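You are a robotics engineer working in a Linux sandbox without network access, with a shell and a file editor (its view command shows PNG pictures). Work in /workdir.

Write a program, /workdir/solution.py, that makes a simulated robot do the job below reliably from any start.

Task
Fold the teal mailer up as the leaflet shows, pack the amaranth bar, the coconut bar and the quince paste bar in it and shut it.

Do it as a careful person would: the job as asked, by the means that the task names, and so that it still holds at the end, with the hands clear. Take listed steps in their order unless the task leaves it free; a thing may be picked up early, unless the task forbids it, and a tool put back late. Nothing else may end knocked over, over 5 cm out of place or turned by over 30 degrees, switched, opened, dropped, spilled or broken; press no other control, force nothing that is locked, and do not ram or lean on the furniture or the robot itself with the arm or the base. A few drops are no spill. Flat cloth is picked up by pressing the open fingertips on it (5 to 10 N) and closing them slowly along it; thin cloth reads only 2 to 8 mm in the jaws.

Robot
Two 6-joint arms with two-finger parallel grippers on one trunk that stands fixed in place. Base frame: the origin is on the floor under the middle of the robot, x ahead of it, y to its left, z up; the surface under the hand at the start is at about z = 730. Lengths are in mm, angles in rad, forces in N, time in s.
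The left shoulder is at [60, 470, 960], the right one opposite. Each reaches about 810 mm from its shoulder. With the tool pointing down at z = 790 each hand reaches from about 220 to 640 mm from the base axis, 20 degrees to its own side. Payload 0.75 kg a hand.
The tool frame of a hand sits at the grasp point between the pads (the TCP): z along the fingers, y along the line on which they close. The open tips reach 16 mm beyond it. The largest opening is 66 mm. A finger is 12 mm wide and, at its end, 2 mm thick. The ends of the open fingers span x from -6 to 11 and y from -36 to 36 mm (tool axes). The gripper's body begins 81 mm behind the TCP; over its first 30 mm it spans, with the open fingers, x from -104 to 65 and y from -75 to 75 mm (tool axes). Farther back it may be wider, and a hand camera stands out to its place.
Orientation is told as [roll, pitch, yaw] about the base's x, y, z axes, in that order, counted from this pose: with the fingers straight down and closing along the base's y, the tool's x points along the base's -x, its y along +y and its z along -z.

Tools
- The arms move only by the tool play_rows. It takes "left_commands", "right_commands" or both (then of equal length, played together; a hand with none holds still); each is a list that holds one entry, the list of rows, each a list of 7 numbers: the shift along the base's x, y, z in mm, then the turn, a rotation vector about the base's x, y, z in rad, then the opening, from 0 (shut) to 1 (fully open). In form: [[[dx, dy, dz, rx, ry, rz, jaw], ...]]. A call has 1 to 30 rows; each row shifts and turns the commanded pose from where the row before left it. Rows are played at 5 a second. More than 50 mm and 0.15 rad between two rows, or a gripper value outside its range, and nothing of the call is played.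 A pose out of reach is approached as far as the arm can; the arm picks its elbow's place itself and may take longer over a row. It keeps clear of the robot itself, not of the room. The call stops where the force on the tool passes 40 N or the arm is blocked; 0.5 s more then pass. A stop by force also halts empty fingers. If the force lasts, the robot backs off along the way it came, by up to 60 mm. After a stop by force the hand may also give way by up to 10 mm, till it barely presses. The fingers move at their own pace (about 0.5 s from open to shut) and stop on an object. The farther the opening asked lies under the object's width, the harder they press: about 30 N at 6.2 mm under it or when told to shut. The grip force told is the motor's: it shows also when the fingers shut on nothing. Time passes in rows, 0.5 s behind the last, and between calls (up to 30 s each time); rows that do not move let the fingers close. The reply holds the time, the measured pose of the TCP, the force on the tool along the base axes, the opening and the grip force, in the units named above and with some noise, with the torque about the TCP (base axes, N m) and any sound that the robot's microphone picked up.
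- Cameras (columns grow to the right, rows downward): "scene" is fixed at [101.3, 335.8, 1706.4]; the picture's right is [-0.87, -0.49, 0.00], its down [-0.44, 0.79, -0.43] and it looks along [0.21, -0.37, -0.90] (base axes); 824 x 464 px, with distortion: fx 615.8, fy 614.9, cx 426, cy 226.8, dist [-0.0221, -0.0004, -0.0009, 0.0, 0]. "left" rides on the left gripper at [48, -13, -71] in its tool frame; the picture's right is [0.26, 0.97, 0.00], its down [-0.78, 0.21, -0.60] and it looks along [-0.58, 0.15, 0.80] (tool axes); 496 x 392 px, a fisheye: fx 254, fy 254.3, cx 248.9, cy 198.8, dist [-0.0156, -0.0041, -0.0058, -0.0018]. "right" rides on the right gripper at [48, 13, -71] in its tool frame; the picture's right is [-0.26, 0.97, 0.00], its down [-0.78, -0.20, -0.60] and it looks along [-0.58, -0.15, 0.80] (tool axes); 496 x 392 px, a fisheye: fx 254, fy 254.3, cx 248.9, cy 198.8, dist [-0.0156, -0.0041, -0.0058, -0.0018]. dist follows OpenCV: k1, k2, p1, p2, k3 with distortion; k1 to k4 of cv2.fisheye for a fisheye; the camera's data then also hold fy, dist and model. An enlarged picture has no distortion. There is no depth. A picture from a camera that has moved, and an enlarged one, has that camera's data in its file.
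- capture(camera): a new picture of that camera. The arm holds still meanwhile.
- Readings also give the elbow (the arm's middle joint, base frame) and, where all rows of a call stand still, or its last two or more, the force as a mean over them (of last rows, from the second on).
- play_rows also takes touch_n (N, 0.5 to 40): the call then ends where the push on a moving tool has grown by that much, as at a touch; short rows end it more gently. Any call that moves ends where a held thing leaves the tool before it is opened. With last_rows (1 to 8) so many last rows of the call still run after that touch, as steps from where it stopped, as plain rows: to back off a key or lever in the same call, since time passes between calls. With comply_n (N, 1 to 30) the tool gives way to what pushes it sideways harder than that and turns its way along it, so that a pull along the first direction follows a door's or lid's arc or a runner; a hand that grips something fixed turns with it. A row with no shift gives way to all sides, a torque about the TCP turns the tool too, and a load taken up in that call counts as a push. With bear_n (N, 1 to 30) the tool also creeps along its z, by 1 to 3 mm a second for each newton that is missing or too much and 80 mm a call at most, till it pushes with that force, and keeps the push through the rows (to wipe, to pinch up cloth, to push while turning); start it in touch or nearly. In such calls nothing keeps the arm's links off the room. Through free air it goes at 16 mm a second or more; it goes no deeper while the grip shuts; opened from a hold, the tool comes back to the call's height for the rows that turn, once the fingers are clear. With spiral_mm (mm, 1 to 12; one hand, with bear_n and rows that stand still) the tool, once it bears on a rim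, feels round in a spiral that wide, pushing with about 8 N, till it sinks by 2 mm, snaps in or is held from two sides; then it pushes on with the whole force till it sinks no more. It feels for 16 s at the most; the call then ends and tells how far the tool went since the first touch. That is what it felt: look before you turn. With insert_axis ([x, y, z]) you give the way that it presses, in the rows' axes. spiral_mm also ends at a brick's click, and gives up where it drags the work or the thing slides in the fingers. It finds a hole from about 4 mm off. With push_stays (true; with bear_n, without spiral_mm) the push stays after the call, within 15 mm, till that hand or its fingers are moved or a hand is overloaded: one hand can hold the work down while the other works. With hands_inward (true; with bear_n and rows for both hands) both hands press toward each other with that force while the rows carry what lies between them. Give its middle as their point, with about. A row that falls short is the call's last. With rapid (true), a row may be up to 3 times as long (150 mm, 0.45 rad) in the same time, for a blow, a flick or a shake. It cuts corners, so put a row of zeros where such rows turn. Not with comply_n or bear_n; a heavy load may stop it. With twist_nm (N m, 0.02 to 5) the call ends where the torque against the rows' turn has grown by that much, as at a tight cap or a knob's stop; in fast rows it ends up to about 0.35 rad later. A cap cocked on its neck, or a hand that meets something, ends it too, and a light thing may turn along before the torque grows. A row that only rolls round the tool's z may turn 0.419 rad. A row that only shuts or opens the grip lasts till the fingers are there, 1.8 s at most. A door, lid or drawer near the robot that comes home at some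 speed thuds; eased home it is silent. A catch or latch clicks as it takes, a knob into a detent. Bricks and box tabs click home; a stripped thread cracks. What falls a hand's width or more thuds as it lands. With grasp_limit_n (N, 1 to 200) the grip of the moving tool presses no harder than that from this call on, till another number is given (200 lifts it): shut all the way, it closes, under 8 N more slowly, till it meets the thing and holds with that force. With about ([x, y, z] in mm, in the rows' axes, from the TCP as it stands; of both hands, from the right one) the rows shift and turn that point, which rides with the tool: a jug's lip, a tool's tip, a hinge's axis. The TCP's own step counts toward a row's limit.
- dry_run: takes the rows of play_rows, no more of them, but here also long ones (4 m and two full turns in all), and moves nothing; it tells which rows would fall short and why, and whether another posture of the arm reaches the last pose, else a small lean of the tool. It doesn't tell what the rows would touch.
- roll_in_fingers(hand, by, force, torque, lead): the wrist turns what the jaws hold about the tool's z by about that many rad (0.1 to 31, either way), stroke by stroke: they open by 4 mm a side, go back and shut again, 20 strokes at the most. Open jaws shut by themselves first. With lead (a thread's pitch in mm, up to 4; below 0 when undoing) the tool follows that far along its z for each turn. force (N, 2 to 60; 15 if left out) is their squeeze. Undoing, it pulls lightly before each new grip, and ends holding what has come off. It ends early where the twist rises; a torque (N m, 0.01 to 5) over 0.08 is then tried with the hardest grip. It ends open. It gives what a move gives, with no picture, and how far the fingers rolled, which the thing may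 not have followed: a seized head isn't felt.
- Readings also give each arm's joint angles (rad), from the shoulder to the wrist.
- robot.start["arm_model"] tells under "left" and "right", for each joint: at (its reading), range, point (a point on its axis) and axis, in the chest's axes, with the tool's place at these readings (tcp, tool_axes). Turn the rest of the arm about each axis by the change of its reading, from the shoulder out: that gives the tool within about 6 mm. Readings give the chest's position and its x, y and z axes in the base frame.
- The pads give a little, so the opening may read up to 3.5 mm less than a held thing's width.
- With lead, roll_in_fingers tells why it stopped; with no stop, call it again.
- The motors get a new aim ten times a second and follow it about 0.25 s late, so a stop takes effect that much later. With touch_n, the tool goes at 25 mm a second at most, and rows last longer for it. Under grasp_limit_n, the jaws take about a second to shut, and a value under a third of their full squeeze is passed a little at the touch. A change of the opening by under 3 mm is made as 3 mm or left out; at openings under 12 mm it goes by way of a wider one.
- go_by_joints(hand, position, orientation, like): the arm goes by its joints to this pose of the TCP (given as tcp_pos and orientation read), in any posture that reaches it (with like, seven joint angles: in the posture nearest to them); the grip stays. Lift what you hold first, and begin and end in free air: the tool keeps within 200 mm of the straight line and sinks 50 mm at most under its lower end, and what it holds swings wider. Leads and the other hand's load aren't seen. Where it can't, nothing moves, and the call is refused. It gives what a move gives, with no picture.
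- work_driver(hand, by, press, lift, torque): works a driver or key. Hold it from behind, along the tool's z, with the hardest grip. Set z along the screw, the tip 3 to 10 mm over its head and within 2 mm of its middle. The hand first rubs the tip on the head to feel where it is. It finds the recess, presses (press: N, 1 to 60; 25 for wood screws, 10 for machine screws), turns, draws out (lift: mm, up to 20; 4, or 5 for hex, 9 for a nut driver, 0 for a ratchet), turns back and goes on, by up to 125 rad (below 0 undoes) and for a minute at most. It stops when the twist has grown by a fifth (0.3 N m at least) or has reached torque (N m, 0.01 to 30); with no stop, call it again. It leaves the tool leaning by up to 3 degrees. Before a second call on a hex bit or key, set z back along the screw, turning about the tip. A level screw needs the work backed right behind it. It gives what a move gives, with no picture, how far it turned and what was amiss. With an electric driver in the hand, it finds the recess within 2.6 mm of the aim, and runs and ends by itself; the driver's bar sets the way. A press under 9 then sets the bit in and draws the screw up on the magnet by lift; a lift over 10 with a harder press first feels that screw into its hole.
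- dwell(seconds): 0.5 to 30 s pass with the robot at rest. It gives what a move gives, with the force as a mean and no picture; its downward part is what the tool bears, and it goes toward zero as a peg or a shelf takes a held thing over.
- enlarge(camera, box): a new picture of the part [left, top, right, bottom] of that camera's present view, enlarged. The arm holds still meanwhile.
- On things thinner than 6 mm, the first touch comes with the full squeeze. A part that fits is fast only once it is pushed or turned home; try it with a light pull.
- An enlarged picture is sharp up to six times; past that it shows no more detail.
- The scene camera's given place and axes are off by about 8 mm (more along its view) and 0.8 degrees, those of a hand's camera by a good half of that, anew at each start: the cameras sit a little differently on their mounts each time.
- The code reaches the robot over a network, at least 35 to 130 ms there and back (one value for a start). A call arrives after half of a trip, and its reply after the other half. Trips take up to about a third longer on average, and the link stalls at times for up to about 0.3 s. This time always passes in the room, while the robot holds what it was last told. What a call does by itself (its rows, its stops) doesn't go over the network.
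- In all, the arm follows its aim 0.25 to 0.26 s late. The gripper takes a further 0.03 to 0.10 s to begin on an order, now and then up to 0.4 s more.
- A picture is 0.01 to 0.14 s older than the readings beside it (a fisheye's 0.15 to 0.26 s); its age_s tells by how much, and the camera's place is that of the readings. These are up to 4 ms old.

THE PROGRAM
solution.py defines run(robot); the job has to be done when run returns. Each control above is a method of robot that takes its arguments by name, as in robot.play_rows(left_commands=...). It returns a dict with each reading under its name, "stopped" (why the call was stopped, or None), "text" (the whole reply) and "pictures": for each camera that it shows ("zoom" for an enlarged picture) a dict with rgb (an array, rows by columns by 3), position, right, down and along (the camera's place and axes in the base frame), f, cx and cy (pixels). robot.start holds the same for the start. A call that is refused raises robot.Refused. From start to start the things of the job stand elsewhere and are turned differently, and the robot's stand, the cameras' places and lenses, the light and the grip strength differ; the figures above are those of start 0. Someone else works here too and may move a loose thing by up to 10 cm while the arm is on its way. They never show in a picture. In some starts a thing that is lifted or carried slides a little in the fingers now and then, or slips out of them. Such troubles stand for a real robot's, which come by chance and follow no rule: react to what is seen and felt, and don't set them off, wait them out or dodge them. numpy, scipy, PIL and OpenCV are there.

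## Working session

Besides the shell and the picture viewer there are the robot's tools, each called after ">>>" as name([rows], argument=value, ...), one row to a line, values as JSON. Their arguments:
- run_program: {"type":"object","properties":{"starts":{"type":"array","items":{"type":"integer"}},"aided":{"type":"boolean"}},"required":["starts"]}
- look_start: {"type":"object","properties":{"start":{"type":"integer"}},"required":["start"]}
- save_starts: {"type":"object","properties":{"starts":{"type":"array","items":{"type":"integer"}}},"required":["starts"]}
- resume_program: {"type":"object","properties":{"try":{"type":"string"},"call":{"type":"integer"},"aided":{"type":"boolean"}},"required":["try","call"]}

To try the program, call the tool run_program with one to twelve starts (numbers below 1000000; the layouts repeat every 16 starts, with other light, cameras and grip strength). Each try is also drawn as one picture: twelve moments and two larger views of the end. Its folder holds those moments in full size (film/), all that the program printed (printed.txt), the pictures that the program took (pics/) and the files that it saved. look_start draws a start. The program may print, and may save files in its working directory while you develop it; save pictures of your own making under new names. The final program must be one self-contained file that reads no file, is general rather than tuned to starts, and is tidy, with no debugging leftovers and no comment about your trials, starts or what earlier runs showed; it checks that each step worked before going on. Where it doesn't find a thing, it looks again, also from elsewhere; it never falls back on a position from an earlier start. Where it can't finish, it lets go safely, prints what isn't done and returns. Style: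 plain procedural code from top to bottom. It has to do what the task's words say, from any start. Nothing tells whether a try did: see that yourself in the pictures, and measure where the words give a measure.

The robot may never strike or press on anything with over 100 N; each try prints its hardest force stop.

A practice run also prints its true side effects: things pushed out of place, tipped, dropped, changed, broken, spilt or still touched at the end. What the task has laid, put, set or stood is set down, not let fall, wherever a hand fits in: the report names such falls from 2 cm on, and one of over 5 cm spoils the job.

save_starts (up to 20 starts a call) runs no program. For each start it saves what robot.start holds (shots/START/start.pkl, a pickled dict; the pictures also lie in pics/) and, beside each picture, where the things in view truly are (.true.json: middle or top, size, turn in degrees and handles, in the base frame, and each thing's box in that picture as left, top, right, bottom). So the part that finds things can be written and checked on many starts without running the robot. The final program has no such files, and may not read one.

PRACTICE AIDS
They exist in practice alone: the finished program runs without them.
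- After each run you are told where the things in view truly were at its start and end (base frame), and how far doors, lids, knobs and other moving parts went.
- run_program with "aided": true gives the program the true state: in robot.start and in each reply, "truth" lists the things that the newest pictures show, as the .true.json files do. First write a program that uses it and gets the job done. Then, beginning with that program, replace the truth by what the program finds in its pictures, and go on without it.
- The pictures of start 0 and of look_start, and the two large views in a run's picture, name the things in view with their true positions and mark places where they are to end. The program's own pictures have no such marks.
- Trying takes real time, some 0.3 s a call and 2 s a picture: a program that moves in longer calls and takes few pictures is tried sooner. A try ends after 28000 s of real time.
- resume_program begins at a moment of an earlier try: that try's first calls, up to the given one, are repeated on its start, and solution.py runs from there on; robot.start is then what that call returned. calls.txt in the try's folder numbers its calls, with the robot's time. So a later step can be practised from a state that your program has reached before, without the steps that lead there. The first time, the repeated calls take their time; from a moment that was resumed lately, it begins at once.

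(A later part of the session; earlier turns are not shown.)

```bash
cd /workdir; cat src/a_geom.py src/b_arm.py
```

```text
import re
import time
from itertools import chain, product
from types import SimpleNamespace

import cv2
import numpy as np
from scipy.optimize import least_squares
from scipy.spatial.transform import Rotation

LEFT, RIGHT = 'left', 'right'
SIDE = {LEFT: 1, RIGHT: -1}
OTHER = {LEFT: RIGHT, RIGHT: LEFT}
UP = np.array([0., 0., 1.])

world = SimpleNamespace()                       # robot, newest reply, scene camera, who holds what
box = SimpleNamespace()                         # the mailer's place and crease angles
arms = {hand: SimpleNamespace() for hand in SIDE}


class Amiss(Exception):
    """A step has not gone as planned."""


# ---------------------------------------------------------------- geometry

def unit(v):
    return np.asarray(v, float) / np.linalg.norm(v)


def turn_by(vector):
    return cv2.Rodrigues(np.asarray(vector, float))[0]


def turn_of(matrix):
    return Rotation.from_matrix(matrix).as_rotvec()


def about_y(angle):
    c, s = np.cos(angle), np.sin(angle)
    return np.array([[c, 0, s], [0, 1, 0], [-s, 0, c]])


def about_z(angle):
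    c, s = np.cos(angle), np.sin(angle)
    return np.array([[c, -s, 0], [s, c, 0], [0, 0, 1]])


def heading(matrix):
    return np.arctan2(matrix[1, 0], matrix[0, 0])


def inside(polygon, points):
    a, b = polygon[None], np.roll(polygon, -1, 0)[None]
    x, y = points[:, :1], points[:, 1:2]
    cut = a[..., 0] + (b[..., 0] - a[..., 0]) * (y - a[..., 1]) / (b[..., 1] - a[..., 1] + 1e-9)
    return (((a[..., 1] > y) != (b[..., 1] > y)) & (x < cut)).sum(1) % 2 == 1


# ---------------------------------------------------------------- the mailer
# The mailer's frame lies in the middle of its floor: x to the right wall, y to the lid, z up.

HALF_CARD = 1.5


def mailer_panels():
    """Each panel's parent, a point on its crease, the crease's direction and its flat outline."""
    def mirrored(half):
        return half + [(-x, y) for x, y in half[::-1]]

    table = {
        'floor': (None, (0, 0), (0, 0), mirrored([(83.3, -51.5), (83.3, 51.5)])),
        'front': ('floor', (0, -51.5), (-1, 0), mirrored(
            [(1, -99.2), (6, -100.8), (9.4, -104.4), (11.2, -110.1), (80.3, -110.1), (80.3, -51.5)])),
        'back': ('floor', (0, 51.5), (1, 0), mirrored([(80.3, 51.5), (80.3, 110.6)])),
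        'lid': ('back', (0, 110.6), (1, 0), mirrored([(72.6, 110.6), (72.6, 210)])),
        'tuck': ('lid', (0, 210), (1, 0), mirrored(
            [(67.5, 210), (67.5, 241.4), (65.9, 249.3), (61, 256.6), (54.2, 261.2), (45.7, 262.9)]))}
    for hand, side in SIDE.items():
        for name, parent, crease, outline in (
                ('outer', 'floor', 83.3,
                 [(83.3, -51.6), (89, -53), (142.4, -53), (142.4, 53), (89, 53), (83.3, 51.6)]),
                ('top', hand + ' outer', 142.4, [(142.4, -48.7), (149.2, -48.4), (149.2, 48.4), (142.4, 48.7)]),
                ('inner', hand + ' top', 149.2, [(149.2, -48.4), (205.6, -45.5), (205.6, 45.5), (149.2, 48.4)]),
                ('front ear', 'front', 79.9,
                 [(79.9, -108), (101.8, -106.8), (127, -92.4), (127, -59), (122.8, -54.7), (79.9, -54.7)]),
                ('back ear', 'back', 79.9,
                 [(79.9, 54.7), (122.8, 54.7), (127, 59), (127, 92.4), (101.8, 106.8), (79.9, 108)]),
                ('wing', 'lid', 72.1,
                 [(72.1, 113.4), (80, 114.4), (85.8, 116.7), (96.6, 123.6), (105.8, 132.6), (114, 143),
                  (121.9, 155.6), (121.9, 186), (72.1, 204.2)])):
            table[f'{hand} {name}'] = (parent, (-side * crease, 0), (0, side),
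                                       [(-side * x, y) for x, y in outline][::-side])
    return {name: SimpleNamespace(parent=parent, pivot=np.array([*pivot, 0.]), axis=np.array([*axis, 0.]),
                                  outline=np.array(outline, float))
            for name, (parent, pivot, axis, outline) in table.items()}


PANELS = mailer_panels()


def panel_frames(angles):
    """Turn and shift that bring each panel from the flat blank to its folded place."""
    frames = {None: (np.eye(3), np.zeros(3))}
    for name, panel in PANELS.items():
        fold = turn_by(panel.axis * np.radians(angles.get(name, 0)))
        turn, shift = frames[panel.parent]
        frames[name] = (turn @ fold, turn @ (panel.pivot - fold @ panel.pivot) + shift)
    del frames[None]
    return frames


def edge_samples():
    """Points along the rims of both faces of all panels: their panel's number, place and direction."""
    found = []
    for number, panel in enumerate(PANELS.values()):
        steps = np.roll(panel.outline, -1, 0) - panel.outline
        beyond = panel.outline + steps / 2 + [.8 * unit([y, -x]) for x, y in steps]
        panel.creased = np.any([inside(other.outline, beyond) for other in PANELS.values()], 0)
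        for start, step in zip(panel.outline, steps):
            count = int(np.linalg.norm(step) / 4.5)
            found += [(number, *(start + step * (i + .5) / count), face, *unit(step), 0)
                      for i in range(count) for face in (-HALF_CARD, HALF_CARD)]
    found = np.array(found)
    return found[:, 0].astype(int), found[:, 1:4], found[:, 4:7]


EDGE_PANEL, EDGE_POINT, EDGE_ALONG = edge_samples()


def at(x, y, z):
    """A point of the mailer's frame in the base frame."""
    return box.centre + box.turn @ [x, y, z]


def table_height():
    return box.centre[2] - HALF_CARD


def in_box(point):
    return (point - box.centre) @ box.turn


def on_panel(name, point, angles=None):
    """Where a point of the flat blank is now, or would be with some crease angles changed."""
    turn, shift = panel_frames({**box.angles, **(angles or {})})[name]
    return at(*(turn @ np.asarray(point, float) + shift))


def tilt(lean, toward):
    side = np.radians(toward)
    return turn_by(np.radians(lean) * np.array([-np.sin(side), np.cos(side), 0]))


def leaning(lean, toward, spin):
    """Fingers down, the camera on the side `spin`, the wrist leant to the side `toward` (degrees)."""
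    return tilt(lean, toward) @ about_z(np.radians(spin)) @ np.diag([1., -1, -1])


def tool(hand, lean, toward, spin, second_lean=(0, 0)):
    """The same in the mailer's frame, and then leant to another side: told for the right hand, mirrored for the left."""
    turn = tilt(*second_lean) @ leaning(lean, toward, spin)
    return box.turn @ (turn if hand == RIGHT else np.diag([-1, 1, 1]) @ turn @ np.diag([1, -1, 1]))


def own(hand, x, y, z=0.):
    """A point told for the right hand's half of the mailer, in this hand's half."""
    return np.array([-SIDE[hand] * x, y, z], float)

# ---------------------------------------------------------------- the arms

DOWN = np.diag([-1., 1., -1.])                  # the tool's axes at orientation zero
TIP = np.array([3.5, 0, 17.3])                  # between the fingers' ends, in the tool frame
OPENING = 66.
LINKS = np.array([(0, 0, 0), (60, 0, 300), (0, 0, 0), (0, 0, 300), (0, 0, 0), (0, 0, 200.)])
STIFFNESS = np.array([240, 265, 227, 60, 80, 20.])              # N m per rad
FRICTION = np.array([3.5, 17.3, 7.8, 4.6, 4.9, 5.8]) * 1e-3     # how far a moving joint trails for it
SHOULDER_STOP, ELBOW_STRAIGHT = 1.215, .3
HAND_BODY = [((-36, -92, -200), (36, 92, -62)), ((-128, -45, -200), (78, 45, -60))]    # with a margin, in the tool frame
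OPEN_FINGERS = [((-32, -62, -90), (32, 62, 0))]
ERROR_SPREAD = np.array([.02, .02, .02, .04, .04, .04, 4, 4, 3, 1.5, 1.5, 1.5])


def shoulder(hand):
    return np.array([60., 470 * SIDE[hand], 960])


def forward(hand, joints):
    place, turn = shoulder(hand), np.eye(3)
    for number, (angle, link) in enumerate(zip(joints, LINKS)):
        turn = turn @ (about_y(angle) if number in (1, 2, 4) else about_z(-SIDE[hand] * angle))
        place = place + turn @ link
    return place, turn


def inverse(hand, place, turn, near=None):
    """The joint angles for a pose of the TCP, or None out of reach."""
    side, upper, bend = SIDE[hand], np.hypot(60, 300), np.arctan2(60, 300)
    wrist = place - 200 * turn[:, 2] - shoulder(hand)
    span = np.linalg.norm(wrist)
    if span > upper + 299.5:
        return None
    swing = np.arctan2(wrist[1], wrist[0])
    lift = (np.arctan2(np.hypot(*wrist[:2]), wrist[2]) - bend
            - np.arccos(np.clip((upper ** 2 + span ** 2 - 300 ** 2) / (2 * upper * span), -1, 1)))
    elbow = np.pi + bend - np.arccos(np.clip((upper ** 2 + 300 ** 2 - span ** 2) / (600 * upper), -1, 1))
    rest = (about_z(swing) @ about_y(lift + elbow)).T @ turn
    postures = [np.array([-side * swing, lift, elbow, -side * np.arctan2(g * rest[1, 2], g * rest[0, 2]),
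                          g * np.arccos(np.clip(rest[2, 2], -1, 1)),
                          -side * np.arctan2(g * rest[2, 1], -g * rest[2, 0])]) for g in (1, -1)]
    return postures[0] if near is None else min(postures, key=lambda q: np.abs(q - near)[3:5].sum())


def take_in(reply):
    world.reply = reply
    world.clicks += 'heard: click' in reply['text']


def read_pose(hand):
    reply = world.reply
    return (np.array(reply[hand + '_tcp_pos'], float),
            Rotation.from_euler('xyz', reply[hand + '_orientation']).as_matrix() @ DOWN)


def read_joints(hand):
    told = np.delete(np.array(world.reply[hand + '_joint angles'], float), 2)
    exact = inverse(hand, *read_pose(hand), told)
    return told if exact is None else exact


def tip_at(hand, joints, errors=None):
    """The fingertips' true pose at these readings, given the arm's measured errors."""
    errors = arms[hand].errors if errors is None else errors
    place, turn = forward(hand, joints + errors[:6])
    return place + errors[6:9] + turn @ (errors[9:] + TIP), turn


def tip_pose(hand, joints=None):
    place, turn = tip_at(hand, read_joints(hand) if joints is None else joints)
    return place + arms[hand].offset, turn


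def joints_for(hand, tip, turn, near=None):
    arm = arms[hand]
    joints = inverse(hand, tip - arm.offset - arm.errors[6:9] - turn @ (arm.errors[9:] + TIP), turn, near)
    if joints is None or joints[1] - arm.errors[1] > SHOULDER_STOP or joints[2] - arm.errors[2] < ELBOW_STRAIGHT:
        raise Amiss(f'a place is out of the {hand} arm\'s reach')
    return joints - arm.errors[:6]


def giving(joints, work):
    """How far the soft joints give under the load whose work (N m) at a posture is `work`."""
    return np.array([work(joints + nudge) - work(joints) for nudge in 1e-5 * np.eye(6)]) / 1e-5 / STIFFNESS


def leads(hand, joints):
    """How far the command has to be ahead of each joint, when it rises and when it falls."""
    def weight(q):
        place, turn = forward(hand, q)
        return 3.01 * np.cos(q[1]) - .6 * np.sin(q[1]) + .00525 * place[2] - .606 * turn[2, 2] - .019 * turn[2, 0]

    sag = giving(joints, weight)
    return sag + np.outer([1, -1], FRICTION + .22 * np.abs(sag)) + arms[hand].extra_leads


def trail(hand):
    """How far the commanded joints are ahead of the read ones."""
    joints = read_joints(hand)
    commanded = inverse(hand, *arms[hand].command, joints)
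    return leads(hand, joints).mean(0) if commanded is None else commanded - joints


def anchor(hand):
    """Plan on from where the arm has really got to, without load."""
    arm = arms[hand]
    arm.joints = arm.aim = read_joints(hand)
    arm.travelled, arm.push = np.zeros(6), np.zeros(3)
    rising, falling = leads(hand, arm.joints)
    arm.slack = np.clip((trail(hand) - falling) / (rising - falling), 0, 1)


def rows_between(start, end, jaw):
    """Rows from one commanded pose to another."""
    shift, twist = end[0] - start[0], turn_of(end[1] @ start[1].T)
    count = int(max(np.linalg.norm(shift) / 48, np.linalg.norm(twist) / .145)) + 1
    return [[*map(float, shift / count), *map(float, twist / count), float(jaw)]] * count


def row_to(hand, joints, jaw, push):
    """The rows to one posture: each joint's command is led by its friction, its sag and the push."""
    arm = arms[hand]
    aim = joints + (giving(joints, lambda q: tip_at(hand, q)[0] @ push / 1000) if push.any() else 0)
    change = aim - arm.aim
    moves = np.abs(change) > .0012
    arm.slack = np.where(moves, change > 0, arm.slack)
    arm.travelled = np.where(moves, change + arm.travelled * (change * arm.travelled > 0), arm.travelled)
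    rising, falling = leads(hand, joints)
    start, arm.command = arm.command, forward(hand, aim + falling + arm.slack * (rising - falling))
    arm.aim, arm.joints, arm.jaw, arm.push = np.where(moves, aim, arm.aim), joints, jaw, push
    return rows_between(start, arm.command, jaw)


def rows_to(hand, tip=None, turn=None, jaw=None, push=None, step=10):
    """Rows straight from the planned pose to a new one; what isn't given is kept."""
    arm, rows = arms[hand], []
    (old_tip, old_turn), old_jaw, old_push = tip_pose(hand, arm.joints), arm.jaw, arm.push
    arm.turn = arm.turn if turn is None else turn
    shift = np.zeros(3) if tip is None else tip - old_tip
    twist = turn_of(arm.turn @ old_turn.T)
    opening = 0 if jaw is None else jaw - old_jaw
    load = np.zeros(3) if push is None else push - old_push
    count = int(max(np.linalg.norm(shift) / step, 130 * np.linalg.norm(twist) / step, np.linalg.norm(load) / 4.1)) + 1
    for part in np.arange(1, count + 1) / count:
        joints = joints_for(hand, old_tip + shift * part, turn_by(twist * part) @ old_turn, arm.joints)
        rows += row_to(hand, joints, np.clip(old_jaw + opening * part, 0, 1), old_push + load * part)
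    return rows


def command_outright(hand, joints):
    """Go to these joint angles; after it the commanded pose is known, whatever it was before."""
    arm = arms[hand]
    arm.command = forward(hand, joints)
    take_in(world.robot.go_by_joints(
        hand=hand, position=arm.command[0].tolist(), like=np.insert(joints, 2, 0).tolist(),
        orientation=Rotation.from_matrix(arm.command[1] @ DOWN).as_euler('xyz').tolist()))
    anchor(hand)


def resync(hand):
    """After a stop or another call that has changed the commanded pose by itself."""
    command_outright(hand, read_joints(hand) + leads(hand, read_joints(hand)).mean(0))


def rows_on(hand, left_over):
    """After a stop: rows that lead back to the plan, and on through the rows that are left of it."""
    arm = arms[hand]
    plan, (place, turn) = dict(vars(arm)), arm.command
    for row in left_over[::-1]:
        place, turn = place - row[:3], turn_by(row[3:6]).T @ turn
    resync(hand)
    rows = rows_between(arm.command, (place, turn), left_over[0][6] if left_over else arm.jaw) + left_over
    vars(arm).update(plan)
    return rows


def play(rows, **options):
    """Play the rows of one hand or both. Card that springs out from between loose fingers ends a call, but not the move."""
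    length = max(map(len, rows.values()))
    rows = {hand: part + [[0.] * 6 + part[-1][6:]] * (length - len(part)) for hand, part in rows.items()}
    for first in range(0, length, 30):
        take_in(world.robot.play_rows(
            **{hand + '_commands': [part[first:first + 30]] for hand, part in rows.items()}, **options))
        sprung = re.search(r'row (\d+) \((\w+) hand\): the held thing left', world.reply['stopped'] or '')
        if sprung and sprung[2] != world.holder and not world.carried:
            return play({hand: rows_on(hand, rows.get(hand, [])[first + int(sprung[1]):]) for hand in SIDE})
        if world.reply['stopped'] or 'out of reach' in world.reply['text']:
            raise Amiss(f'a move was cut short ({world.reply["stopped"] or "out of reach"})')


def move(hand, *tips, **how):
    play({hand: [row for tip in tips or [None] for row in rows_to(hand, tip, **how)]})


def set_jaw(hand, jaw, **options):
    """Open or shut the fingers where they are."""
    arms[hand].jaw = jaw
    play({hand: [[0.] * 6 + [float(jaw)]] * 3}, **options)


def learn_leads(hand):
    """After a move through free air: how far each joint has trailed in the direction that it went."""
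    arm, behind = arms[hand], trail(hand)
    rising = arm.travelled > 0
    miss = np.clip(behind - np.where(rising, *leads(hand, arm.joints)), -.012, .012) * (np.abs(arm.travelled) > .015)
    arm.extra_leads = arm.extra_leads + miss * np.where([rising, ~rising], .5, .1)
    anchor(hand)


def place_tip(hand, tip, turn=None, jaw=None, tries=2, step=15):
    """Straight through free air, and once more if the tip isn't there."""
    for _ in range(tries):
        anchor(hand)
        move(hand, tip, turn=turn, jaw=jaw, step=step)
        learn_leads(hand)
        if np.linalg.norm(tip_pose(hand)[0] - tip) < 1:
            break


def rows_by_joints(hand, tip, turn, jaw):
    arm = arms[hand]
    anchor(hand)
    start, goal = arm.joints, joints_for(hand, tip, turn)
    count = int(max(np.linalg.norm(tip - tip_pose(hand)[0]) / 40, np.abs(goal - start).max() / .13)) + 1
    arm.turn = turn
    return [row for i in range(count)
            for row in row_to(hand, start + (goal - start) * (i + 1) / count, arm.jaw if jaw is None else jaw, arm.push)]


def travel(hand, tip, turn, jaw=None):
    """A long way through free air, straight in the joints."""
    travel_both({hand: (tip, turn, jaw)})


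def travel_both(goals):
    play({hand: rows_by_joints(hand, *goal) for hand, goal in goals.items()})
    for hand in goals:
        learn_leads(hand)


def touch_down(hand, point, force):
    """Lower the tip onto a level face at this point and press; the height at which it stands."""
    play({hand: rows_to(hand, point, step=6) + rows_to(hand, push=-force * UP)})
    return tip_pose(hand)[0][2]


def lift(hand, height, step=20):
    anchor(hand)
    move(hand, tip_pose(hand)[0] + height * UP, step=step)


def draw_back(hand, length, step=20):
    """Leave along the fingers' own line."""
    anchor(hand)
    tip, turn = tip_pose(hand)
    move(hand, tip - length * turn[:, 2], step=step)


def wait(seconds):
    take_in(world.robot.dwell(seconds=seconds))
```

```bash
cd /workdir; cat src/c_see.py
```

```text
# ---------------------------------------------------------------- pictures

def project(picture, points, camera):
    """Pixels of points, for a camera pose (place, axes) given in the points' frame."""
    q = (np.atleast_2d(points) - camera[0]) @ camera[1]
    model, k = picture.get('model'), picture.get('dist')
    if model == 'fisheye':
        off = np.hypot(q[:, 0], q[:, 1]) + 1e-9
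        angle = np.arctan2(off, q[:, 2])
        x, y = q[:, :2].T * angle * np.polyval([*k[3::-1], 1], angle ** 2) / off
    else:
        x, y = q[:, :2].T / np.maximum(q[:, 2], 1e-3)
        if model is not None:
            r2 = np.minimum(x * x + y * y, 2)
            gain = 1 + r2 * (k[0] + r2 * (k[1] + r2 * k[4]))
            x, y = (x * gain + 2 * k[2] * x * y + k[3] * (r2 + 2 * x * x),
                    y * gain + k[2] * (r2 + 2 * y * y) + 2 * k[3] * x * y)
    return np.column_stack([picture['f'] * x + picture['cx'], picture.get('fy', picture['f']) * y + picture['cy']])


def told_camera(picture):
    axes = np.column_stack([picture['right'], picture['down'], picture['along']]).astype(float)
    u, _, v = np.linalg.svd(axes)
    return np.array(picture['position'], float), u @ v


def sample(image, pixels):
    """Values of a one-channel image at pixels of any shape; nan outside it."""
    flat = pixels.reshape(-1, pixels.shape[-2], 2).astype(np.float32)
    values = cv2.remap(image, flat[..., 0], flat[..., 1], cv2.INTER_LINEAR, borderValue=float('nan'))
    return values.reshape(pixels.shape[:-1])


def arm_parts(hand, tip, turn, joints, width):
    """Clouds of points whose hulls enclose an arm: the fingers, the hand's body, the forearm and the upper arm."""
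    def block(xs, ys, zs):
        return np.array([(x, y, z) for x in xs for y in ys for z in zs], float)

    def finger(side, ups):
        return np.vstack([block(np.linspace(-3 - .34 * up, 10 + .21 * up + 5 * (up > 50), 3),
                                side * (width / 2 + np.linspace(-1, min(2.5 + .41 * up, 25), 3)), [TIP[2] + 1 - up])
                          for up in ups])

    parts = [finger(side, ups) for side in (1, -1) for ups in ((0, 25, 50), (56, 70, 90))]
    body = [block((-25, 25), (-80, 80), (-100, -70)), block((-118, 68), (-32, 32), (-140, -68)),
            block((-38, 38), (-38, 38), (-205, -135))]
    ball = block(*[(-45, 45)] * 3)
    wrist, elbow = tip - turn @ (TIP + 200 * UP), shoulder(hand) + about_z(-SIDE[hand] * joints[0]) @ about_y(joints[1]) @ LINKS[1]
    return ([(part - TIP) @ turn.T + tip for part in parts + body]
            + [np.vstack([ball + wrist, ball + elbow]), np.vstack([ball + elbow, ball + shoulder(hand)])])


def without_cast(rgb, source):
    """A picture's channels, with the colour cast taken out that the grey things in all pictures from this source have shown."""
    image, casts = cv2.GaussianBlur(rgb.astype(np.float32), (0, 0), .6), world.casts.setdefault(source, [])
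    grey = (image.min(2) > .83 * image.max(2)) & (image.min(2) > 70) & (image.max(2) < 245)
    if grey.sum() > 2000:
        casts.append(np.median(image[grey] / image[grey].mean(1, keepdims=True), 0))
    gain = 1 / np.median(casts or [np.ones(3)], 0).astype(np.float32)
    return cv2.split(np.minimum(image * gain, 255 * gain.min()))       # what is overexposed stays white


def prepare(picture, source, camera, hiding):
    """Add per pixel the amounts of teal and of warm colour, their shares of the brightness,
    and how far the view is free of the `hiding` clouds."""
    r, g, b = picture['channels'] = without_cast(picture['rgb'], source)
    picture['teal'] = .6 * g + .4 * b - r, (np.minimum(g, 1.15 * b) - r) / (g + 25)
    picture['warm'] = r - np.minimum(g, b), 1.5 * (r - np.minimum(g, b)) / (r + 25)
    picture['free'] = free = np.full(r.shape, 9999, np.float32)
    for distance, cloud in sorted(((np.linalg.norm(cloud - camera[0], axis=1).min(), cloud) for cloud in hiding),
                                  key=lambda pair: -pair[0]):
        cloud = (cloud[:, None] + cloud[None]).reshape(-1, 3) / 2
        ahead = (cloud - camera[0]) @ camera[1][:, 2] > .15 * np.linalg.norm(cloud - camera[0], axis=1)
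        if ahead.sum() > 2:
            hull = cv2.convexHull(np.round(project(picture, cloud[ahead], camera)).astype(np.int32))
            cv2.fillConvexPoly(free, hull, float(distance))
    if picture.get('model') == 'fisheye':
        rows, columns = np.indices(r.shape)
        free[np.hypot(columns - picture['cx'], rows - picture['cy']) > .485 * r.shape[1]] = 0
    return picture


def edge_points(angles, chosen=slice(None)):
    """The sample points on the panels' rims, in the mailer's frame, and the rims' directions."""
    turns, shifts = (np.array(part)[EDGE_PANEL[chosen]] for part in zip(*panel_frames(angles).values()))
    return np.einsum('nij,nj->ni', turns, EDGE_POINT[chosen]) + shifts, np.einsum('nij,nj->ni', turns, EDGE_ALONG[chosen])


def first_hits(eye, points, angles):
    """For rays from the eye through points: how far the card is (1 at the point), and whether it is teal there."""
    nearest, teal = np.full(len(points), np.inf), np.zeros(len(points), bool)
    for panel, (turn, shift) in zip(PANELS.values(), panel_frames(angles).values()):
        source, rays = (eye - shift) @ turn, (points - eye) @ turn + 1e-9
        face = (np.clip(source[2], -HALF_CARD, HALF_CARD) - source[2]) / rays[:, 2]
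        face[~inside(panel.outline, source[:2] + face[:, None] * rays[:, :2]) | (face <= 0)] = np.inf
        starts, steps = panel.outline - source[:2], np.roll(panel.outline, -1, 0) - panel.outline
        skew = rays[:, :1] * steps[:, 1] - rays[:, 1:2] * steps[:, 0]
        rim = (starts[:, 0] * steps[:, 1] - starts[:, 1] * steps[:, 0]) / skew
        share = (starts[:, 0] * rays[:, 1:2] - starts[:, 1] * rays[:, :1]) / skew
        rim[(np.abs(share - .5) > .5) | (np.abs(source[2] + rim * rays[:, 2:]) > HALF_CARD) | (rim <= 0)] = np.inf
        reach = np.minimum(face, rim.min(1))
        teal = np.where(reach < nearest, (face == reach) | panel.creased[rim.argmin(1)], teal)
        nearest = np.minimum(nearest, reach)
    return nearest, teal


def edge_pixels(picture, camera, angles):
    """For the rim points where teal is seen to end: their numbers, pixels, outward directions and pixels per mm."""
    points, along = edge_points(angles)
    pixels, distance = project(picture, points, camera), np.linalg.norm(points - camera[0], axis=1)
    chosen = np.flatnonzero((sample(picture['free'], pixels[None])[0] > distance) & ((points - camera[0]) @ camera[1][:, 2] > 10))
    points, along, pixels, distance = points[chosen], along[chosen], pixels[chosen], distance[chosen]
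    aside = np.cross((points - camera[0]) / distance[:, None], along)
    lengthwise = np.linalg.norm(aside, axis=1)
    aside /= lengthwise[:, None] + 1e-9
    reach, teal = (part.reshape(4, -1) for part in first_hits(
        camera[0], np.vstack([points + way * aside for way in (-1.8, -.4, .4, 1.8)]), angles))
    usable = ((teal[0] == teal[1]) & (teal[1] != teal[2]) & (teal[2] == teal[3]) & (lengthwise > .3)
              & (np.abs(reach[1:3] - 1).min(0) * distance < 6))
    tangent = project(picture, points + along, camera) - pixels
    across = np.column_stack([tangent[:, 1], -tangent[:, 0]]) / (np.linalg.norm(tangent, axis=1)[:, None] + 1e-9)
    across *= np.sign(((project(picture, points + aside, camera) - pixels) * across).sum(1) * (teal[1] - .5))[:, None]
    return chosen[usable], pixels[usable], across[usable], picture['f'] / distance[usable]


def find_edges(colour, pixels, outward, reach):
    """From each pixel, the way along `outward` to where a colour ends; nan if not within `reach` pixels."""
    steps = np.arange(-np.ceil(reach.max()) - 3, np.ceil(reach.max()) + 3.1, .5)
    probes = pixels[:, None] + outward[:, None] * steps[None, :, None]
    amount, share = (sample(image, probes) for image in colour)
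    middle = steps[5:-5]
    fall = np.nan_to_num(amount[:, 3:-7] - amount[:, 7:-3]) / (np.nan_to_num(amount[:, :-10]).clip(0) + 20)
    good = (share[:, :-10] > .2) & (np.minimum(share[:, 10:], share[:, 8:-2]) < .6 * share[:, :-10])
    score = np.where(good & (np.abs(middle) < reach[:, None] + .5), fall * np.exp(-.35 * (middle / reach[:, None]) ** 2), 0)
    best, rows = np.clip(score.argmax(1), 1, len(middle) - 2), np.arange(len(pixels))
    before, peak, after = fall[rows, best - 1], fall[rows, best], fall[rows, best + 1]
    fine = np.clip(.5 * (before - after) / np.minimum(before - 2 * peak + after, -1e-6), -1, 1)
    return np.where(score.max(1) > .12, middle[best] + .5 * fine, np.nan)


def support(picture, camera, angles, missing):
    """How well the picture shows the outline that these crease angles give; a point not found counts as `missing`."""
    chosen, pixels, outward, scale = edge_pixels(picture, camera, angles)
    if not len(chosen):
        return 0
    ways = find_edges(picture['teal'], pixels, outward, np.clip(3 * scale, 2.5, 45))
    return np.nan_to_num(1 / (1 + (ways / scale / 2) ** 2), nan=missing).sum()


def fit_outline(picture, camera, angles, spread, loose=None, reaches=(12, 8, 5, 3, 2, 1.5), pivot=(0, 0, 0)):
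    """Refine a camera's pose in the mailer's frame, and the crease angles named in `loose`.

    `spread` tells how far the pose may be off (shifts in mm, turns about `pivot` in rad) and
    `loose` the same for angles. Gives the pose, the angles, the number of outline points that
    fit, and their share of those that should be seen."""
    names, pivot = list(loose or {}), np.asarray(pivot, float)
    spread = np.array([*spread, *[loose[name] for name in names]], float)
    nudges = np.diag([.02] * 3 + [1e-4] * 3 + [.02] * len(names))

    def state(x):
        turn = turn_by(x[3:6])
        return ((pivot + turn @ (camera[0] - pivot) + x[:3], turn @ camera[1]),
                {**angles, **{name: angles.get(name, 0) + change for name, change in zip(names, x[6:])}})

    def misses(x):
        pose, folded = state(x)
        return ((project(picture, edge_points(folded, chosen)[0], pose) - targets) * outward).sum(1) / noise

    x, fitting, expected = np.zeros(len(spread)), 0, 1
    for reach in reaches:
        chosen, pixels, outward, scale = edge_pixels(picture, *state(x))
        if len(chosen) < 8:
            break
        ways, expected = find_edges(picture['teal'], pixels, outward, np.clip(reach * scale, 2.5, 45)), len(chosen)
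        targets = pixels + outward * np.nan_to_num(ways)[:, None]
        found = ~np.isnan(ways) & (sample(picture['free'], (targets + 2 * outward)[None])[0] > picture['f'] / scale)
        chosen, targets, outward, noise = chosen[found], targets[found], outward[found], np.hypot(.6, .5 * scale[found])
        if len(chosen) < 8:
            break
        for _ in range(3):
            miss = misses(x)
            slopes = np.column_stack([(misses(x + nudge) - miss) / nudge.sum() for nudge in nudges])
            weight = .3 / (1 + (miss / max(reach / 2.5, .8)) ** 2)
            information = (slopes.T * weight) @ slopes + np.diag(spread ** -2)
            x = x - np.linalg.solve(information, (slopes.T * weight) @ miss + x / spread ** 2)
        fitting = int((np.abs(misses(x)) < 1.2).sum())
    return *state(x), fitting, fitting / expected


# The fingers as the hand's camera sees them: outline points in the tool frame and their directions.

def finger_outline(width):
    points, directions = [], []
    for side in (1, -1):
        face = width / 2 - .08
        for a in np.linspace(2, 36, 18):
            points.append([8.5 + .209 * a, side * (face + .99 + .408 * a), TIP[2] - a])
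            directions.append([.209, side * .408, -1])
        for a in np.linspace(.15, .85, 7):
            points.append([8.5 - 10.05 * a, side * face, TIP[2]])
            directions.append([1, 0, 0])
        for a in np.linspace(2, 44, 18):
            points.append([-1.55 - .339 * a, side * (face + .088 * a), TIP[2] - a])
            directions.append([.339, -side * .088, 1])
    return np.array(points), np.array(directions)


def measure_mount(hand, picture):
    """Where the hand's camera really sits in the tool frame, from the open fingers in its picture."""
    place, turn = read_pose(hand)
    told = told_camera(picture)
    nominal = ((told[0] - place) @ turn, turn.T @ told[1])
    points, directions = finger_outline(world.reply[hand + '_width'])

    def mount(x):
        return nominal[0] + x[:3], turn_by(x[3:]) @ nominal[1]

    def outline(x):
        pixels = project(picture, points, mount(x))
        tangent = project(picture, points + .1 * directions, mount(x)) - pixels
        across = np.column_stack([tangent[:, 1], -tangent[:, 0]]) / np.linalg.norm(tangent, axis=1)[:, None]
        middles = np.repeat(pixels.reshape(2, -1, 2).mean(1), len(points) // 2, 0)
        return pixels, across * np.sign(((pixels - middles) * across).sum(1))[:, None]

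    def contrast(x):
        pixels, out = outline(x)
        return np.nansum(np.clip(sample(shade, pixels + 3 * out) - sample(shade, pixels - 3 * out), -.5, .5))

    bright = cv2.GaussianBlur(picture['rgb'].astype(np.float32), (0, 0), .6).max(2)
    shade, sideways = np.log(bright + 30), np.arange(-10, 10.1, 1.25)
    x = max((np.r_[nominal[1] @ [a, b, c], 0, 0, 0] for a in sideways for b in sideways for c in (-9, -4.5, 0, 4.5, 9)),
            key=contrast)
    for reach in (7, 4, 2, 2):
        pixels, out = outline(x)
        steps = np.arange(-reach - 1, reach + 1.1, .25)
        values = sample(bright, pixels[:, None] + out[:, None] * steps[None, :, None])
        rise = np.nan_to_num(values[:, 4:] - values[:, :-4])
        targets, clear = pixels + out * steps[2:-2][rise.argmax(1), None], rise.max(1) > 8
        x = least_squares(lambda x: np.r_[((project(picture, points, mount(x)) - targets) * out).sum(1) * clear,
                                          x / [8, 8, 8, .008, .008, .008]],
                          x, loss='cauchy', f_scale=max(.7, reach / 5), x_scale=[1, 1, 1, .005, .005, .005]).x
    return mount(x)
```

```bash
cd /workdir; cat src/d_track.py src/e_drag.py
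```

```text
# ---------------------------------------------------------------- keeping track of the mailer

TABLE, TABLE_MIDDLE = 730., (400, -100)
GRID_STEP = 4.
GRID = np.stack(np.meshgrid(np.arange(-100, 1000, GRID_STEP), np.arange(-800, 600, GRID_STEP), indexing='ij'), -1)


def from_above(image, picture, camera, height):
    """An image laid out on the level plane at this height, one value per grid cell."""
    points = np.column_stack([GRID.reshape(-1, 2), np.full(GRID[..., 0].size, height)])
    pixels = project(picture, points, camera)
    pixels[(points - camera[0]) @ camera[1][:, 2] < 20] = -9
    return sample(image, pixels.reshape(GRID.shape))


def search_mailer(picture, camera, turns, radius):
    """The place whose outline covers the teal best, within `radius` of the present one, and how well."""
    teal = from_above(np.where(picture['free'] < 9999, np.nan, picture['teal'][1]), picture, camera, box.centre[2])
    evidence = np.where(np.isnan(teal), 0, np.where(teal > .22, 1, -.5)).astype(np.float32)
    far = np.linalg.norm(GRID - box.centre[:2], axis=2) > radius
    frames, eye, best = panel_frames(box.angles), camera[0] - box.centre, (-np.inf,)
    for change in turns:
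        turn, shape = about_z(change) @ box.turn, np.zeros((161, 161), np.uint8)
        for name, panel in PANELS.items():
            corners = (np.pad(panel.outline, ((0, 0), (0, 1))) @ frames[name][0].T + frames[name][1]) @ turn.T
            shadow = corners + (corners - eye) * corners[:, 2:] / (eye[2] - corners[:, 2:])
            cv2.fillPoly(shape, [np.round((shadow[:, 1::-1] / GRID_STEP + 80) * 16).astype(np.int32)], 1, shift=4)
        pattern = 2. * shape - cv2.dilate(shape, np.ones((11, 11), np.uint8))
        match = np.where(far, -np.inf, cv2.filter2D(evidence, -1, pattern.astype(np.float32), borderType=0))
        cell = np.unravel_index(match.argmax(), match.shape)
        if match[cell] > best[0]:
            best = (match[cell], np.array([*GRID[cell], box.centre[2]]), turn, match[cell] / shape.sum())
    return best[1:]


def in_box_frame(camera):
    return in_box(camera[0]), box.turn.T @ camera[1]


def hiding_parts(viewer=None):
    """The parts of the arms that can be in a camera's way; for a hand's own camera, only its fingers."""
    return [part for hand in SIDE for part in arm_parts(
        hand, *tip_pose(hand), read_joints(hand), world.reply[hand + '_width'])[:4 if hand == viewer else None]]


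def scene_view():
    return prepare(world.robot.capture(camera='scene')['pictures']['scene'], 'scene', world.scene_camera, hiding_parts())


def scene_zoom(points, margin):
    """An enlarged scene picture of these points and `margin` mm around them."""
    picture = world.scene_picture
    height, width = picture['rgb'].shape[:2]
    pixels = project(picture, points, world.scene_camera)
    room = margin * picture['f'] / np.linalg.norm(np.mean(points, 0) - world.scene_camera[0])
    low, high = pixels.min(0) - room, pixels.max(0) + room
    half = np.array([width, height]) / 2 * np.clip(((high - low) / [width, height]).max(), 1 / 6, .99)
    middle = np.clip((low + high) / 2, half, [width, height] - half)
    area = [float(v) for v in (*(middle - half), *(middle + half))]
    picture = world.robot.enlarge(camera='scene', box=area)['pictures']['zoom']
    return prepare(picture, 'scene', world.scene_camera, hiding_parts())


def spot_mailer(turns, radius, margin):
    """Seek the mailer in the scene picture, the arms out of the way; gives an enlarged picture and the match's quality."""
    travel_both({hand: (arm.waiting_places[0], DOWN, None) for hand, arm in arms.items()})
    box.centre, box.turn, quality = search_mailer(scene_view(), world.scene_camera, np.radians(turns), radius)
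    picture = scene_zoom(edge_points(box.angles)[0] @ box.turn.T + box.centre, margin)
    stand_aside()
    return picture, quality


def set_box_by(seen, camera):
    """Put the mailer where a camera, seen at this pose in its frame, says."""
    box.turn = about_z(heading(camera[1] @ seen[1].T))
    box.centre = np.array([*(camera[0] - box.turn @ seen[0])[:2], box.centre[2]])


def doubts(spread=4):
    """How far each crease that has been bent and is not locked may be from the angle that it is thought to have."""
    return {name: spread for name in PANELS if name in box.angles and name not in box.locked}


def unsure_creases():
    """The creases that a mishap may have left at any angle; a side wall, once it is locked, holds the front and the back."""
    return [name for name in doubts() if name != 'tuck' and not (box.locked and name in ('front', 'back'))]


def best_choice(picture, camera, angles, choices):
    """The crease angles, as they are or changed by the choice that the picture supports best."""
    return max([{**angles, **choice} for choice in ({}, *choices)], key=lambda angles: support(picture, camera, angles, -.5))


def find_again(radius, turn, creases=()):
    """Find the mailer with the scene camera, if it may be so many mm and degrees off, and these creases at any angle."""
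    picture = spot_mailer(np.arange(-turn, turn + 1, 3), radius, 25)[0]
    seen, angles = fit_outline(picture, in_box_frame(world.scene_camera), box.angles, (6, 6, .01, 1e-5, 1e-5, .05), doubts())[:2]
    for name in creases:
        marks = {angle: support(picture, seen, {**angles, name: angle}, 0) - .3 * abs(angle - angles[name])
                 for angle in (angles[name], *range(-50, 111, 5))}
        marks[angles[name]] += 10
        angles[name] = box.angles[name] = max(marks, key=marks.get)
    set_box_by(seen, world.scene_camera)


def hand_view(hand):
    """A picture from the hand's camera at rest, and where that camera is thought to be."""
    time.sleep(.25)
    picture = world.robot.capture(camera=hand)['pictures'][hand]
    if not hasattr(arms[hand], 'mount'):
        arms[hand].mount = measure_mount(hand, picture)
    hiding = hiding_parts(hand)
    if hand == LEFT and world.carried:
        tip, turn = tip_pose(hand)
        level = about_z(heading(turn))
        hiding.append(tip + np.array([(x, y, z) for x in (-54, 54) for y in (-21, 21) for z in (-8, 15)]) @ level.T)
    return prepare(picture, hand, hand_camera(hand), hiding), hand_camera(hand)


def hand_camera(hand):
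    (tip, turn), mount = tip_pose(hand), arms[hand].mount
    return tip + turn @ (mount[0] - TIP), turn @ mount[1]


def tip_by_camera(hand, camera):
    mount = arms[hand].mount
    turn = camera[1] @ mount[1].T
    return camera[0] - turn @ (mount[0] - TIP), turn


def sighting_misses(hand, sightings, errors):
    misses = [errors / ERROR_SPREAD]
    for joints, seen_tip, seen_turn in sightings:
        tip, turn = tip_at(hand, joints, errors)
        misses += [(tip - seen_tip) / 1.5, turn_of(turn @ seen_turn.T) / .008]
    return np.concatenate(misses)


def look(hand, choices=()):
    """Measure with the hand's camera where the mailer lies beside its fingertips, and its crease angles.

    `choices` lists what some of these angles may be. If the outline fits badly, the mailer and
    then its creases are sought in a wider range. Gives the picture."""
    arms[hand].offset = np.zeros(3)
    picture, camera = hand_view(hand)
    tip, fits = in_box(tip_pose(hand)[0]), []

    def fit(seen, angles):
        return fit_outline(picture, seen, angles, (4, 4, 2, .012, .012, .025), doubts(), pivot=tip)

    for far, loose in ((0, 0), (15, .1), (6, 12)):
        seen, angles = in_box_frame(camera), box.angles
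        if far:
            seen, angles = fit_outline(picture, seen, angles, (far, far, 2, .005, .005, far / 200), doubts(loose),
                                       reaches=(26, 20, 14), pivot=tip)[:2]
        if choices:
            angles = best_choice(picture, *fit(seen, angles)[:2], choices)
        fits.append(fit(seen, angles))
        looked(hand, *fits[-1][2:], tip_by_camera(hand, fits[-1][0])[0] - tip, fits[-1][1])  #D
        if fits[-1][3] > .75:
            break
    seen, angles, fitting, share = max(fits, key=lambda fit: fit[2] * fit[3])
    if fitting < 20 or share < .55:
        raise Amiss(f'the {hand} camera does not see the mailer as it should lie')
    box.angles, box.turn = angles, about_z(heading(camera[1] @ seen[1].T))
    shift = tip_pose(hand)[0] - at(*tip_by_camera(hand, seen)[0])
    box.centre, arms[hand].offset = box.centre + shift * [1, 1, 0], -shift * UP
    return picture


def measure(hand, crease, low, high, step=4):
    box.angles.setdefault(crease, 0)
    look(hand, [{crease: angle} for angle in range(low, high + 1, step)])
    return box.angles[crease]


# ---------------------------------------------------------------- getting ready

def aside(hand, x=350, y=290):
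    return np.array([x, y * SIDE[hand] - 30, 960.])


def stand_aside(*hands):
    travel_both({hand: (aside(hand), DOWN, None) for hand in hands or SIDE})


def places_out_of_view(hand):
    """Where a hand can wait for a scene picture, first the places in which its arm hides least of the work."""
    work = np.array([(x, y, TABLE) for x in range(240, 601, 20) for y in range(-260, 161, 20)])

    def hidden_share(tip):
        parts = arm_parts(hand, tip, DOWN, joints_for(hand, tip, DOWN), OPENING)
        free = prepare(dict(world.scene_picture), 'scene', world.scene_camera, parts)['free']
        return np.mean(sample(free, project(world.scene_picture, work, world.scene_camera)[None]) < 9999)

    places = [aside(hand), aside(hand, 410, 470), aside(hand, 370, 640), aside(hand, 280, 740)]
    return sorted(places, key=lambda tip: max(hidden_share(tip), .15))


def begin(robot):
    world.robot, world.reply = robot, robot.start
    world.clicks = world.misses = 0
    world.holder = world.carried = world.last_taken = None
    world.casts, world.set_on, world.packed = {}, {}, []
    world.bar_points = np.zeros((0, 3))
    world.scene_picture = robot.start['pictures']['scene']
    world.scene_camera = told_camera(world.scene_picture)
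    box.centre, box.turn, box.angles = np.array([*TABLE_MIDDLE, TABLE + HALF_CARD]), np.eye(3), {}
    box.rolled_over, box.locked = set(), set()
    for hand, arm in arms.items():
        arm.errors, arm.offset = np.zeros(12), np.zeros(3)
        arm.extra_leads = np.zeros((2, 6)) + [0, -.0066, .001, .001, -.001, 0]
        arm.jaw, arm.turn, arm.waiting_places = .95, DOWN, places_out_of_view(hand)
        command_outright(hand, joints_for(hand, aside(hand), DOWN))


def find_blank():
    """Find the flat blank in the scene picture; gives that camera's pose in the blank's frame."""
    box.centre = np.array([*TABLE_MIDDLE, box.centre[2]])
    picture, quality = spot_mailer(np.arange(0, 360, 4), 500, 40)
    if quality < .35:
        for arm in arms.values():               # for the next look the arms wait elsewhere
            arm.waiting_places.append(arm.waiting_places.pop(0))
        raise Amiss('the flat mailer is not to be seen')
    seen = in_box_frame(world.scene_camera)
    seen = fit_outline(picture, seen, {}, (20, 20, 12, .005, .005, .05), reaches=(20, 14, 9, 6))[0]
    return fit_outline(picture, seen, {}, (20, 20, 12, .012, .012, .05))[0]


def survey():
    """Look at the flat blank from several poses; that gives its place, the arms' errors and the scene camera's."""
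    scene_seen, sightings = find_blank(), {hand: [] for hand in SIDE}
    middle = np.array([np.clip(box.centre[0], 330, 380), np.clip(box.centre[1], -110, -40), box.centre[2]])
    for hand, side in SIDE.items():
        for place, lean, spin in (((40, 70, 150), 18, 0), ((10, 20, 100), 35, -55), ((60, 50, 110), 25, 35)):
            travel(hand, middle + np.multiply(place, (1, side, 1)), leaning(lean, 100 * side, 180 + spin * side))
            picture, camera = hand_view(hand)
            centre, turn, _ = search_mailer(picture, camera, np.radians(np.arange(-10, 11, 2.5)), 70)
            seen = (camera[0] - centre) @ turn, turn.T @ camera[1]
            seen = fit_outline(picture, seen, {}, (15, 15, 12, .06, .06, .06), reaches=(25, 18, 12, 8))[0]
            seen, _, fitting, share = fit_outline(picture, seen, {}, (15, 15, 12, .06, .06, .06))
            if fitting >= 50 and share >= .6:
                sightings[hand].append((read_joints(hand), *tip_by_camera(hand, seen)))
        stand_aside(hand)
        if not sightings[hand]:
            raise Amiss(f'the {hand} camera does not see the mailer')
    before, after = (project(world.scene_picture, EDGE_POINT, seen) for seen in (scene_seen, find_blank()))
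    note('survey moved px', np.abs(after - before).max().round(2))  #D
    if np.abs(after - before).max() > 3:
        raise Amiss('the mailer has moved meanwhile')

    def placed(x, hand):
        return [(joints, x[:3] + about_z(x[3]) @ tip, about_z(x[3]) @ turn) for joints, tip, turn in sightings[hand]]

    def misses(x):
        return np.concatenate([[(x[2] - TABLE - HALF_CARD) / 3]] + [
            sighting_misses(hand, placed(x, hand), errors) for hand, errors in zip(SIDE, x[4:].reshape(2, -1))])

    x = least_squares(misses, np.r_[box.centre, heading(box.turn), np.zeros(24)], loss='soft_l1',
                      x_scale=np.r_[5, 5, 5, .02, ERROR_SPREAD, ERROR_SPREAD]).x
    box.centre, box.turn = x[:3], about_z(x[3])
    world.scene_camera = at(*scene_seen[0]), box.turn @ scene_seen[1]
    for hand, errors in zip(SIDE, x[4:].reshape(2, -1)):
        arms[hand].errors = errors


# ---------------------------------------------------------------- moving the mailer on the table

FACING = -np.pi / 2                             # the lid points away from the robot
PLATFORM = 262.                                 # nearer than this the hands meet the robot's platform
# Where the mailer has to lie for the hands to reach it: x, y and yaw.
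TUCK_PLACE = np.array([287, -60, FACING])
FRONT_PLACE = np.array([394, -58, FACING])
EAR_PLACE = np.array([368, -52, FACING])
SIDE_PLACES = {LEFT: np.array([372, -64, FACING + .04]), RIGHT: np.array([376, 42, FACING - .05])}
LID_PLACE = np.array([376, 38, FACING])
PACK_PLACE = np.array([375, -42, FACING])
SIDE_SPOTS = [(-178, 30), (178, 30), (-113, 30), (113, 30)]
FLAT_SPOTS = [(-178, 0), (178, 0), (-113, 0), (113, 0), (-100, 80), (100, 80), (0, 236), (0, 160), (-50, -82), (50, -82), (0, 0)]


def in_easy_reach(hand, tip, turn, wrist_bend=0):
    try:
        joints = joints_for(hand, tip, turn)
    except Amiss:
        return False
    return joints[1] < SHOULDER_STOP - .05 and joints[4] > wrist_bend


def is_clear(parts, tip, turn, obstacles):
    """Whether these parts of a hand at this pose hold none of the obstacles' points."""
    near = (obstacles - tip) @ turn + TIP
    return not any(((near > low) & (near < high)).all(1).any() for low, high in parts)


def pressing_turn(hand, tips):
    """An outward lean at which the hand reaches all these places with a bent wrist and passes the bars, or None."""
    for lean in (18, 12, 6, 24, 30, 36):
        turn = leaning(lean, 100 * SIDE[hand], 180 - 40 * SIDE[hand])
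        if (all(tip[0] > PLATFORM + 15 and in_easy_reach(hand, tip, turn, .36) for tip in tips[[0, len(tips) // 2, -1]])
                and all(is_clear(HAND_BODY, tip, turn, world.bar_points) for tip in tips)):
            return turn
    return None


def drag_plan(centre, angle, spots):
    """For each hand a spot to press, its way and the hand's turn, to slide the mailer to a new place."""
    parts = np.linspace(0, 1, int(max(np.linalg.norm(centre - box.centre) / 9, abs(angle) / .05)) + 2)
    ways = [np.array([box.centre + (centre - box.centre) * part + about_z(angle * part) @ box.turn @ [*spot, 0]
                      for part in parts]) for spot in spots]
    usable = {hand: [(way, turn) for way in ways for turn in [pressing_turn(hand, way)] if turn is not None]
              for hand in SIDE}
    pairs = [(np.linalg.norm(a[0][0] - b[0][0]), {LEFT: a, RIGHT: b}) for a in usable[LEFT] for b in usable[RIGHT]
             if (a[0] - b[0])[:, 1].min() > 110 and np.linalg.norm(a[0][0] - b[0][0]) > 175]
    return max(pairs, key=lambda pair: pair[0])[1] if pairs else None


def drag(plan):
    """Press the fingertips on their spots and lead them along their ways."""
    travel_both({hand: (way[0] + 45 * UP, turn, 0) for hand, (way, turn) in plan.items()})
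    play({hand: rows_to(hand, way[0] + 3 * UP, step=12) + rows_to(hand, push=-4 * UP) for hand, (way, _) in plan.items()})
    rows = {}
    for hand, (way, _) in plan.items():
        arms[hand].offset = arms[hand].offset + (way[0][2] - tip_pose(hand)[0][2]) * UP
        steps = np.diff(way, axis=0)
        pulls = 6 * steps / (np.linalg.norm(steps, axis=1)[:, None] + 2 / len(steps))
        rows[hand] = rows_to(hand, way[0], push=-12 * UP, step=40) + [
            row for tip, pull in zip(way[1:], pulls) for row in rows_to(hand, tip, push=pull - 12 * UP, step=40)]
    play(rows)
    for hand, (way, _) in plan.items(): note('   drag', hand[0], 'way', np.round(way[-1] - way[0])[:2], 'lag', np.round(tip_pose(hand)[0] - way[-1]), 'F', np.round(world.reply[hand + '_ft_force']), 'spot', np.round(in_box(way[0])[:2]))  #D
    play({hand: rows_to(hand, push=np.zeros(3)) + rows_to(hand, way[-1] + 60 * UP, step=20) for hand, (way, _) in plan.items()})
    for hand in SIDE:
        arms[hand].offset = np.zeros(3)


def off_place(place):
    """The shift and the turn that bring the mailer to this place."""
    return np.append(place[:2] - box.centre[:2], 0), (place[2] - heading(box.turn) + np.pi) % (2 * np.pi) - np.pi


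def lies_at(place, near, square):
    shift, angle = off_place(place)
    return np.linalg.norm(shift) < near and abs(angle) < np.radians(square)


def slide_to(place, spots):
    """Unless it lies there, slide the mailer to this place with a fingertip of each hand on it."""
    if lies_at(place, 12, 4):
        return
    for _ in range(8):
        shift, angle = off_place(place)
        for turned, shifted in ((1, 1.06), (.5, .5), (.33, .33), (.2, .5), (.3, 0), (0, .5), (.15, 0)):
            centre = box.centre + shifted * shift - [0, 18 * (abs(angle) > .5), 0]      # turning, it keeps off the bars
            plan = drag_plan(centre, turned * angle, spots) if abs(turned * angle) < 1 else None
            if plan:
                break
        else:
            raise Amiss('the mailer lies where the hands can not slide it')
        drag(plan)
        box.centre, box.turn = centre, about_z(turned * angle) @ box.turn
        stand_aside()
        find_again(130, 30)
        tell(f'dragged {turned} {shifted}')  #D
        if lies_at(place, 9, 3):
            return
    raise Amiss('the mailer does not slide to the working place')
```

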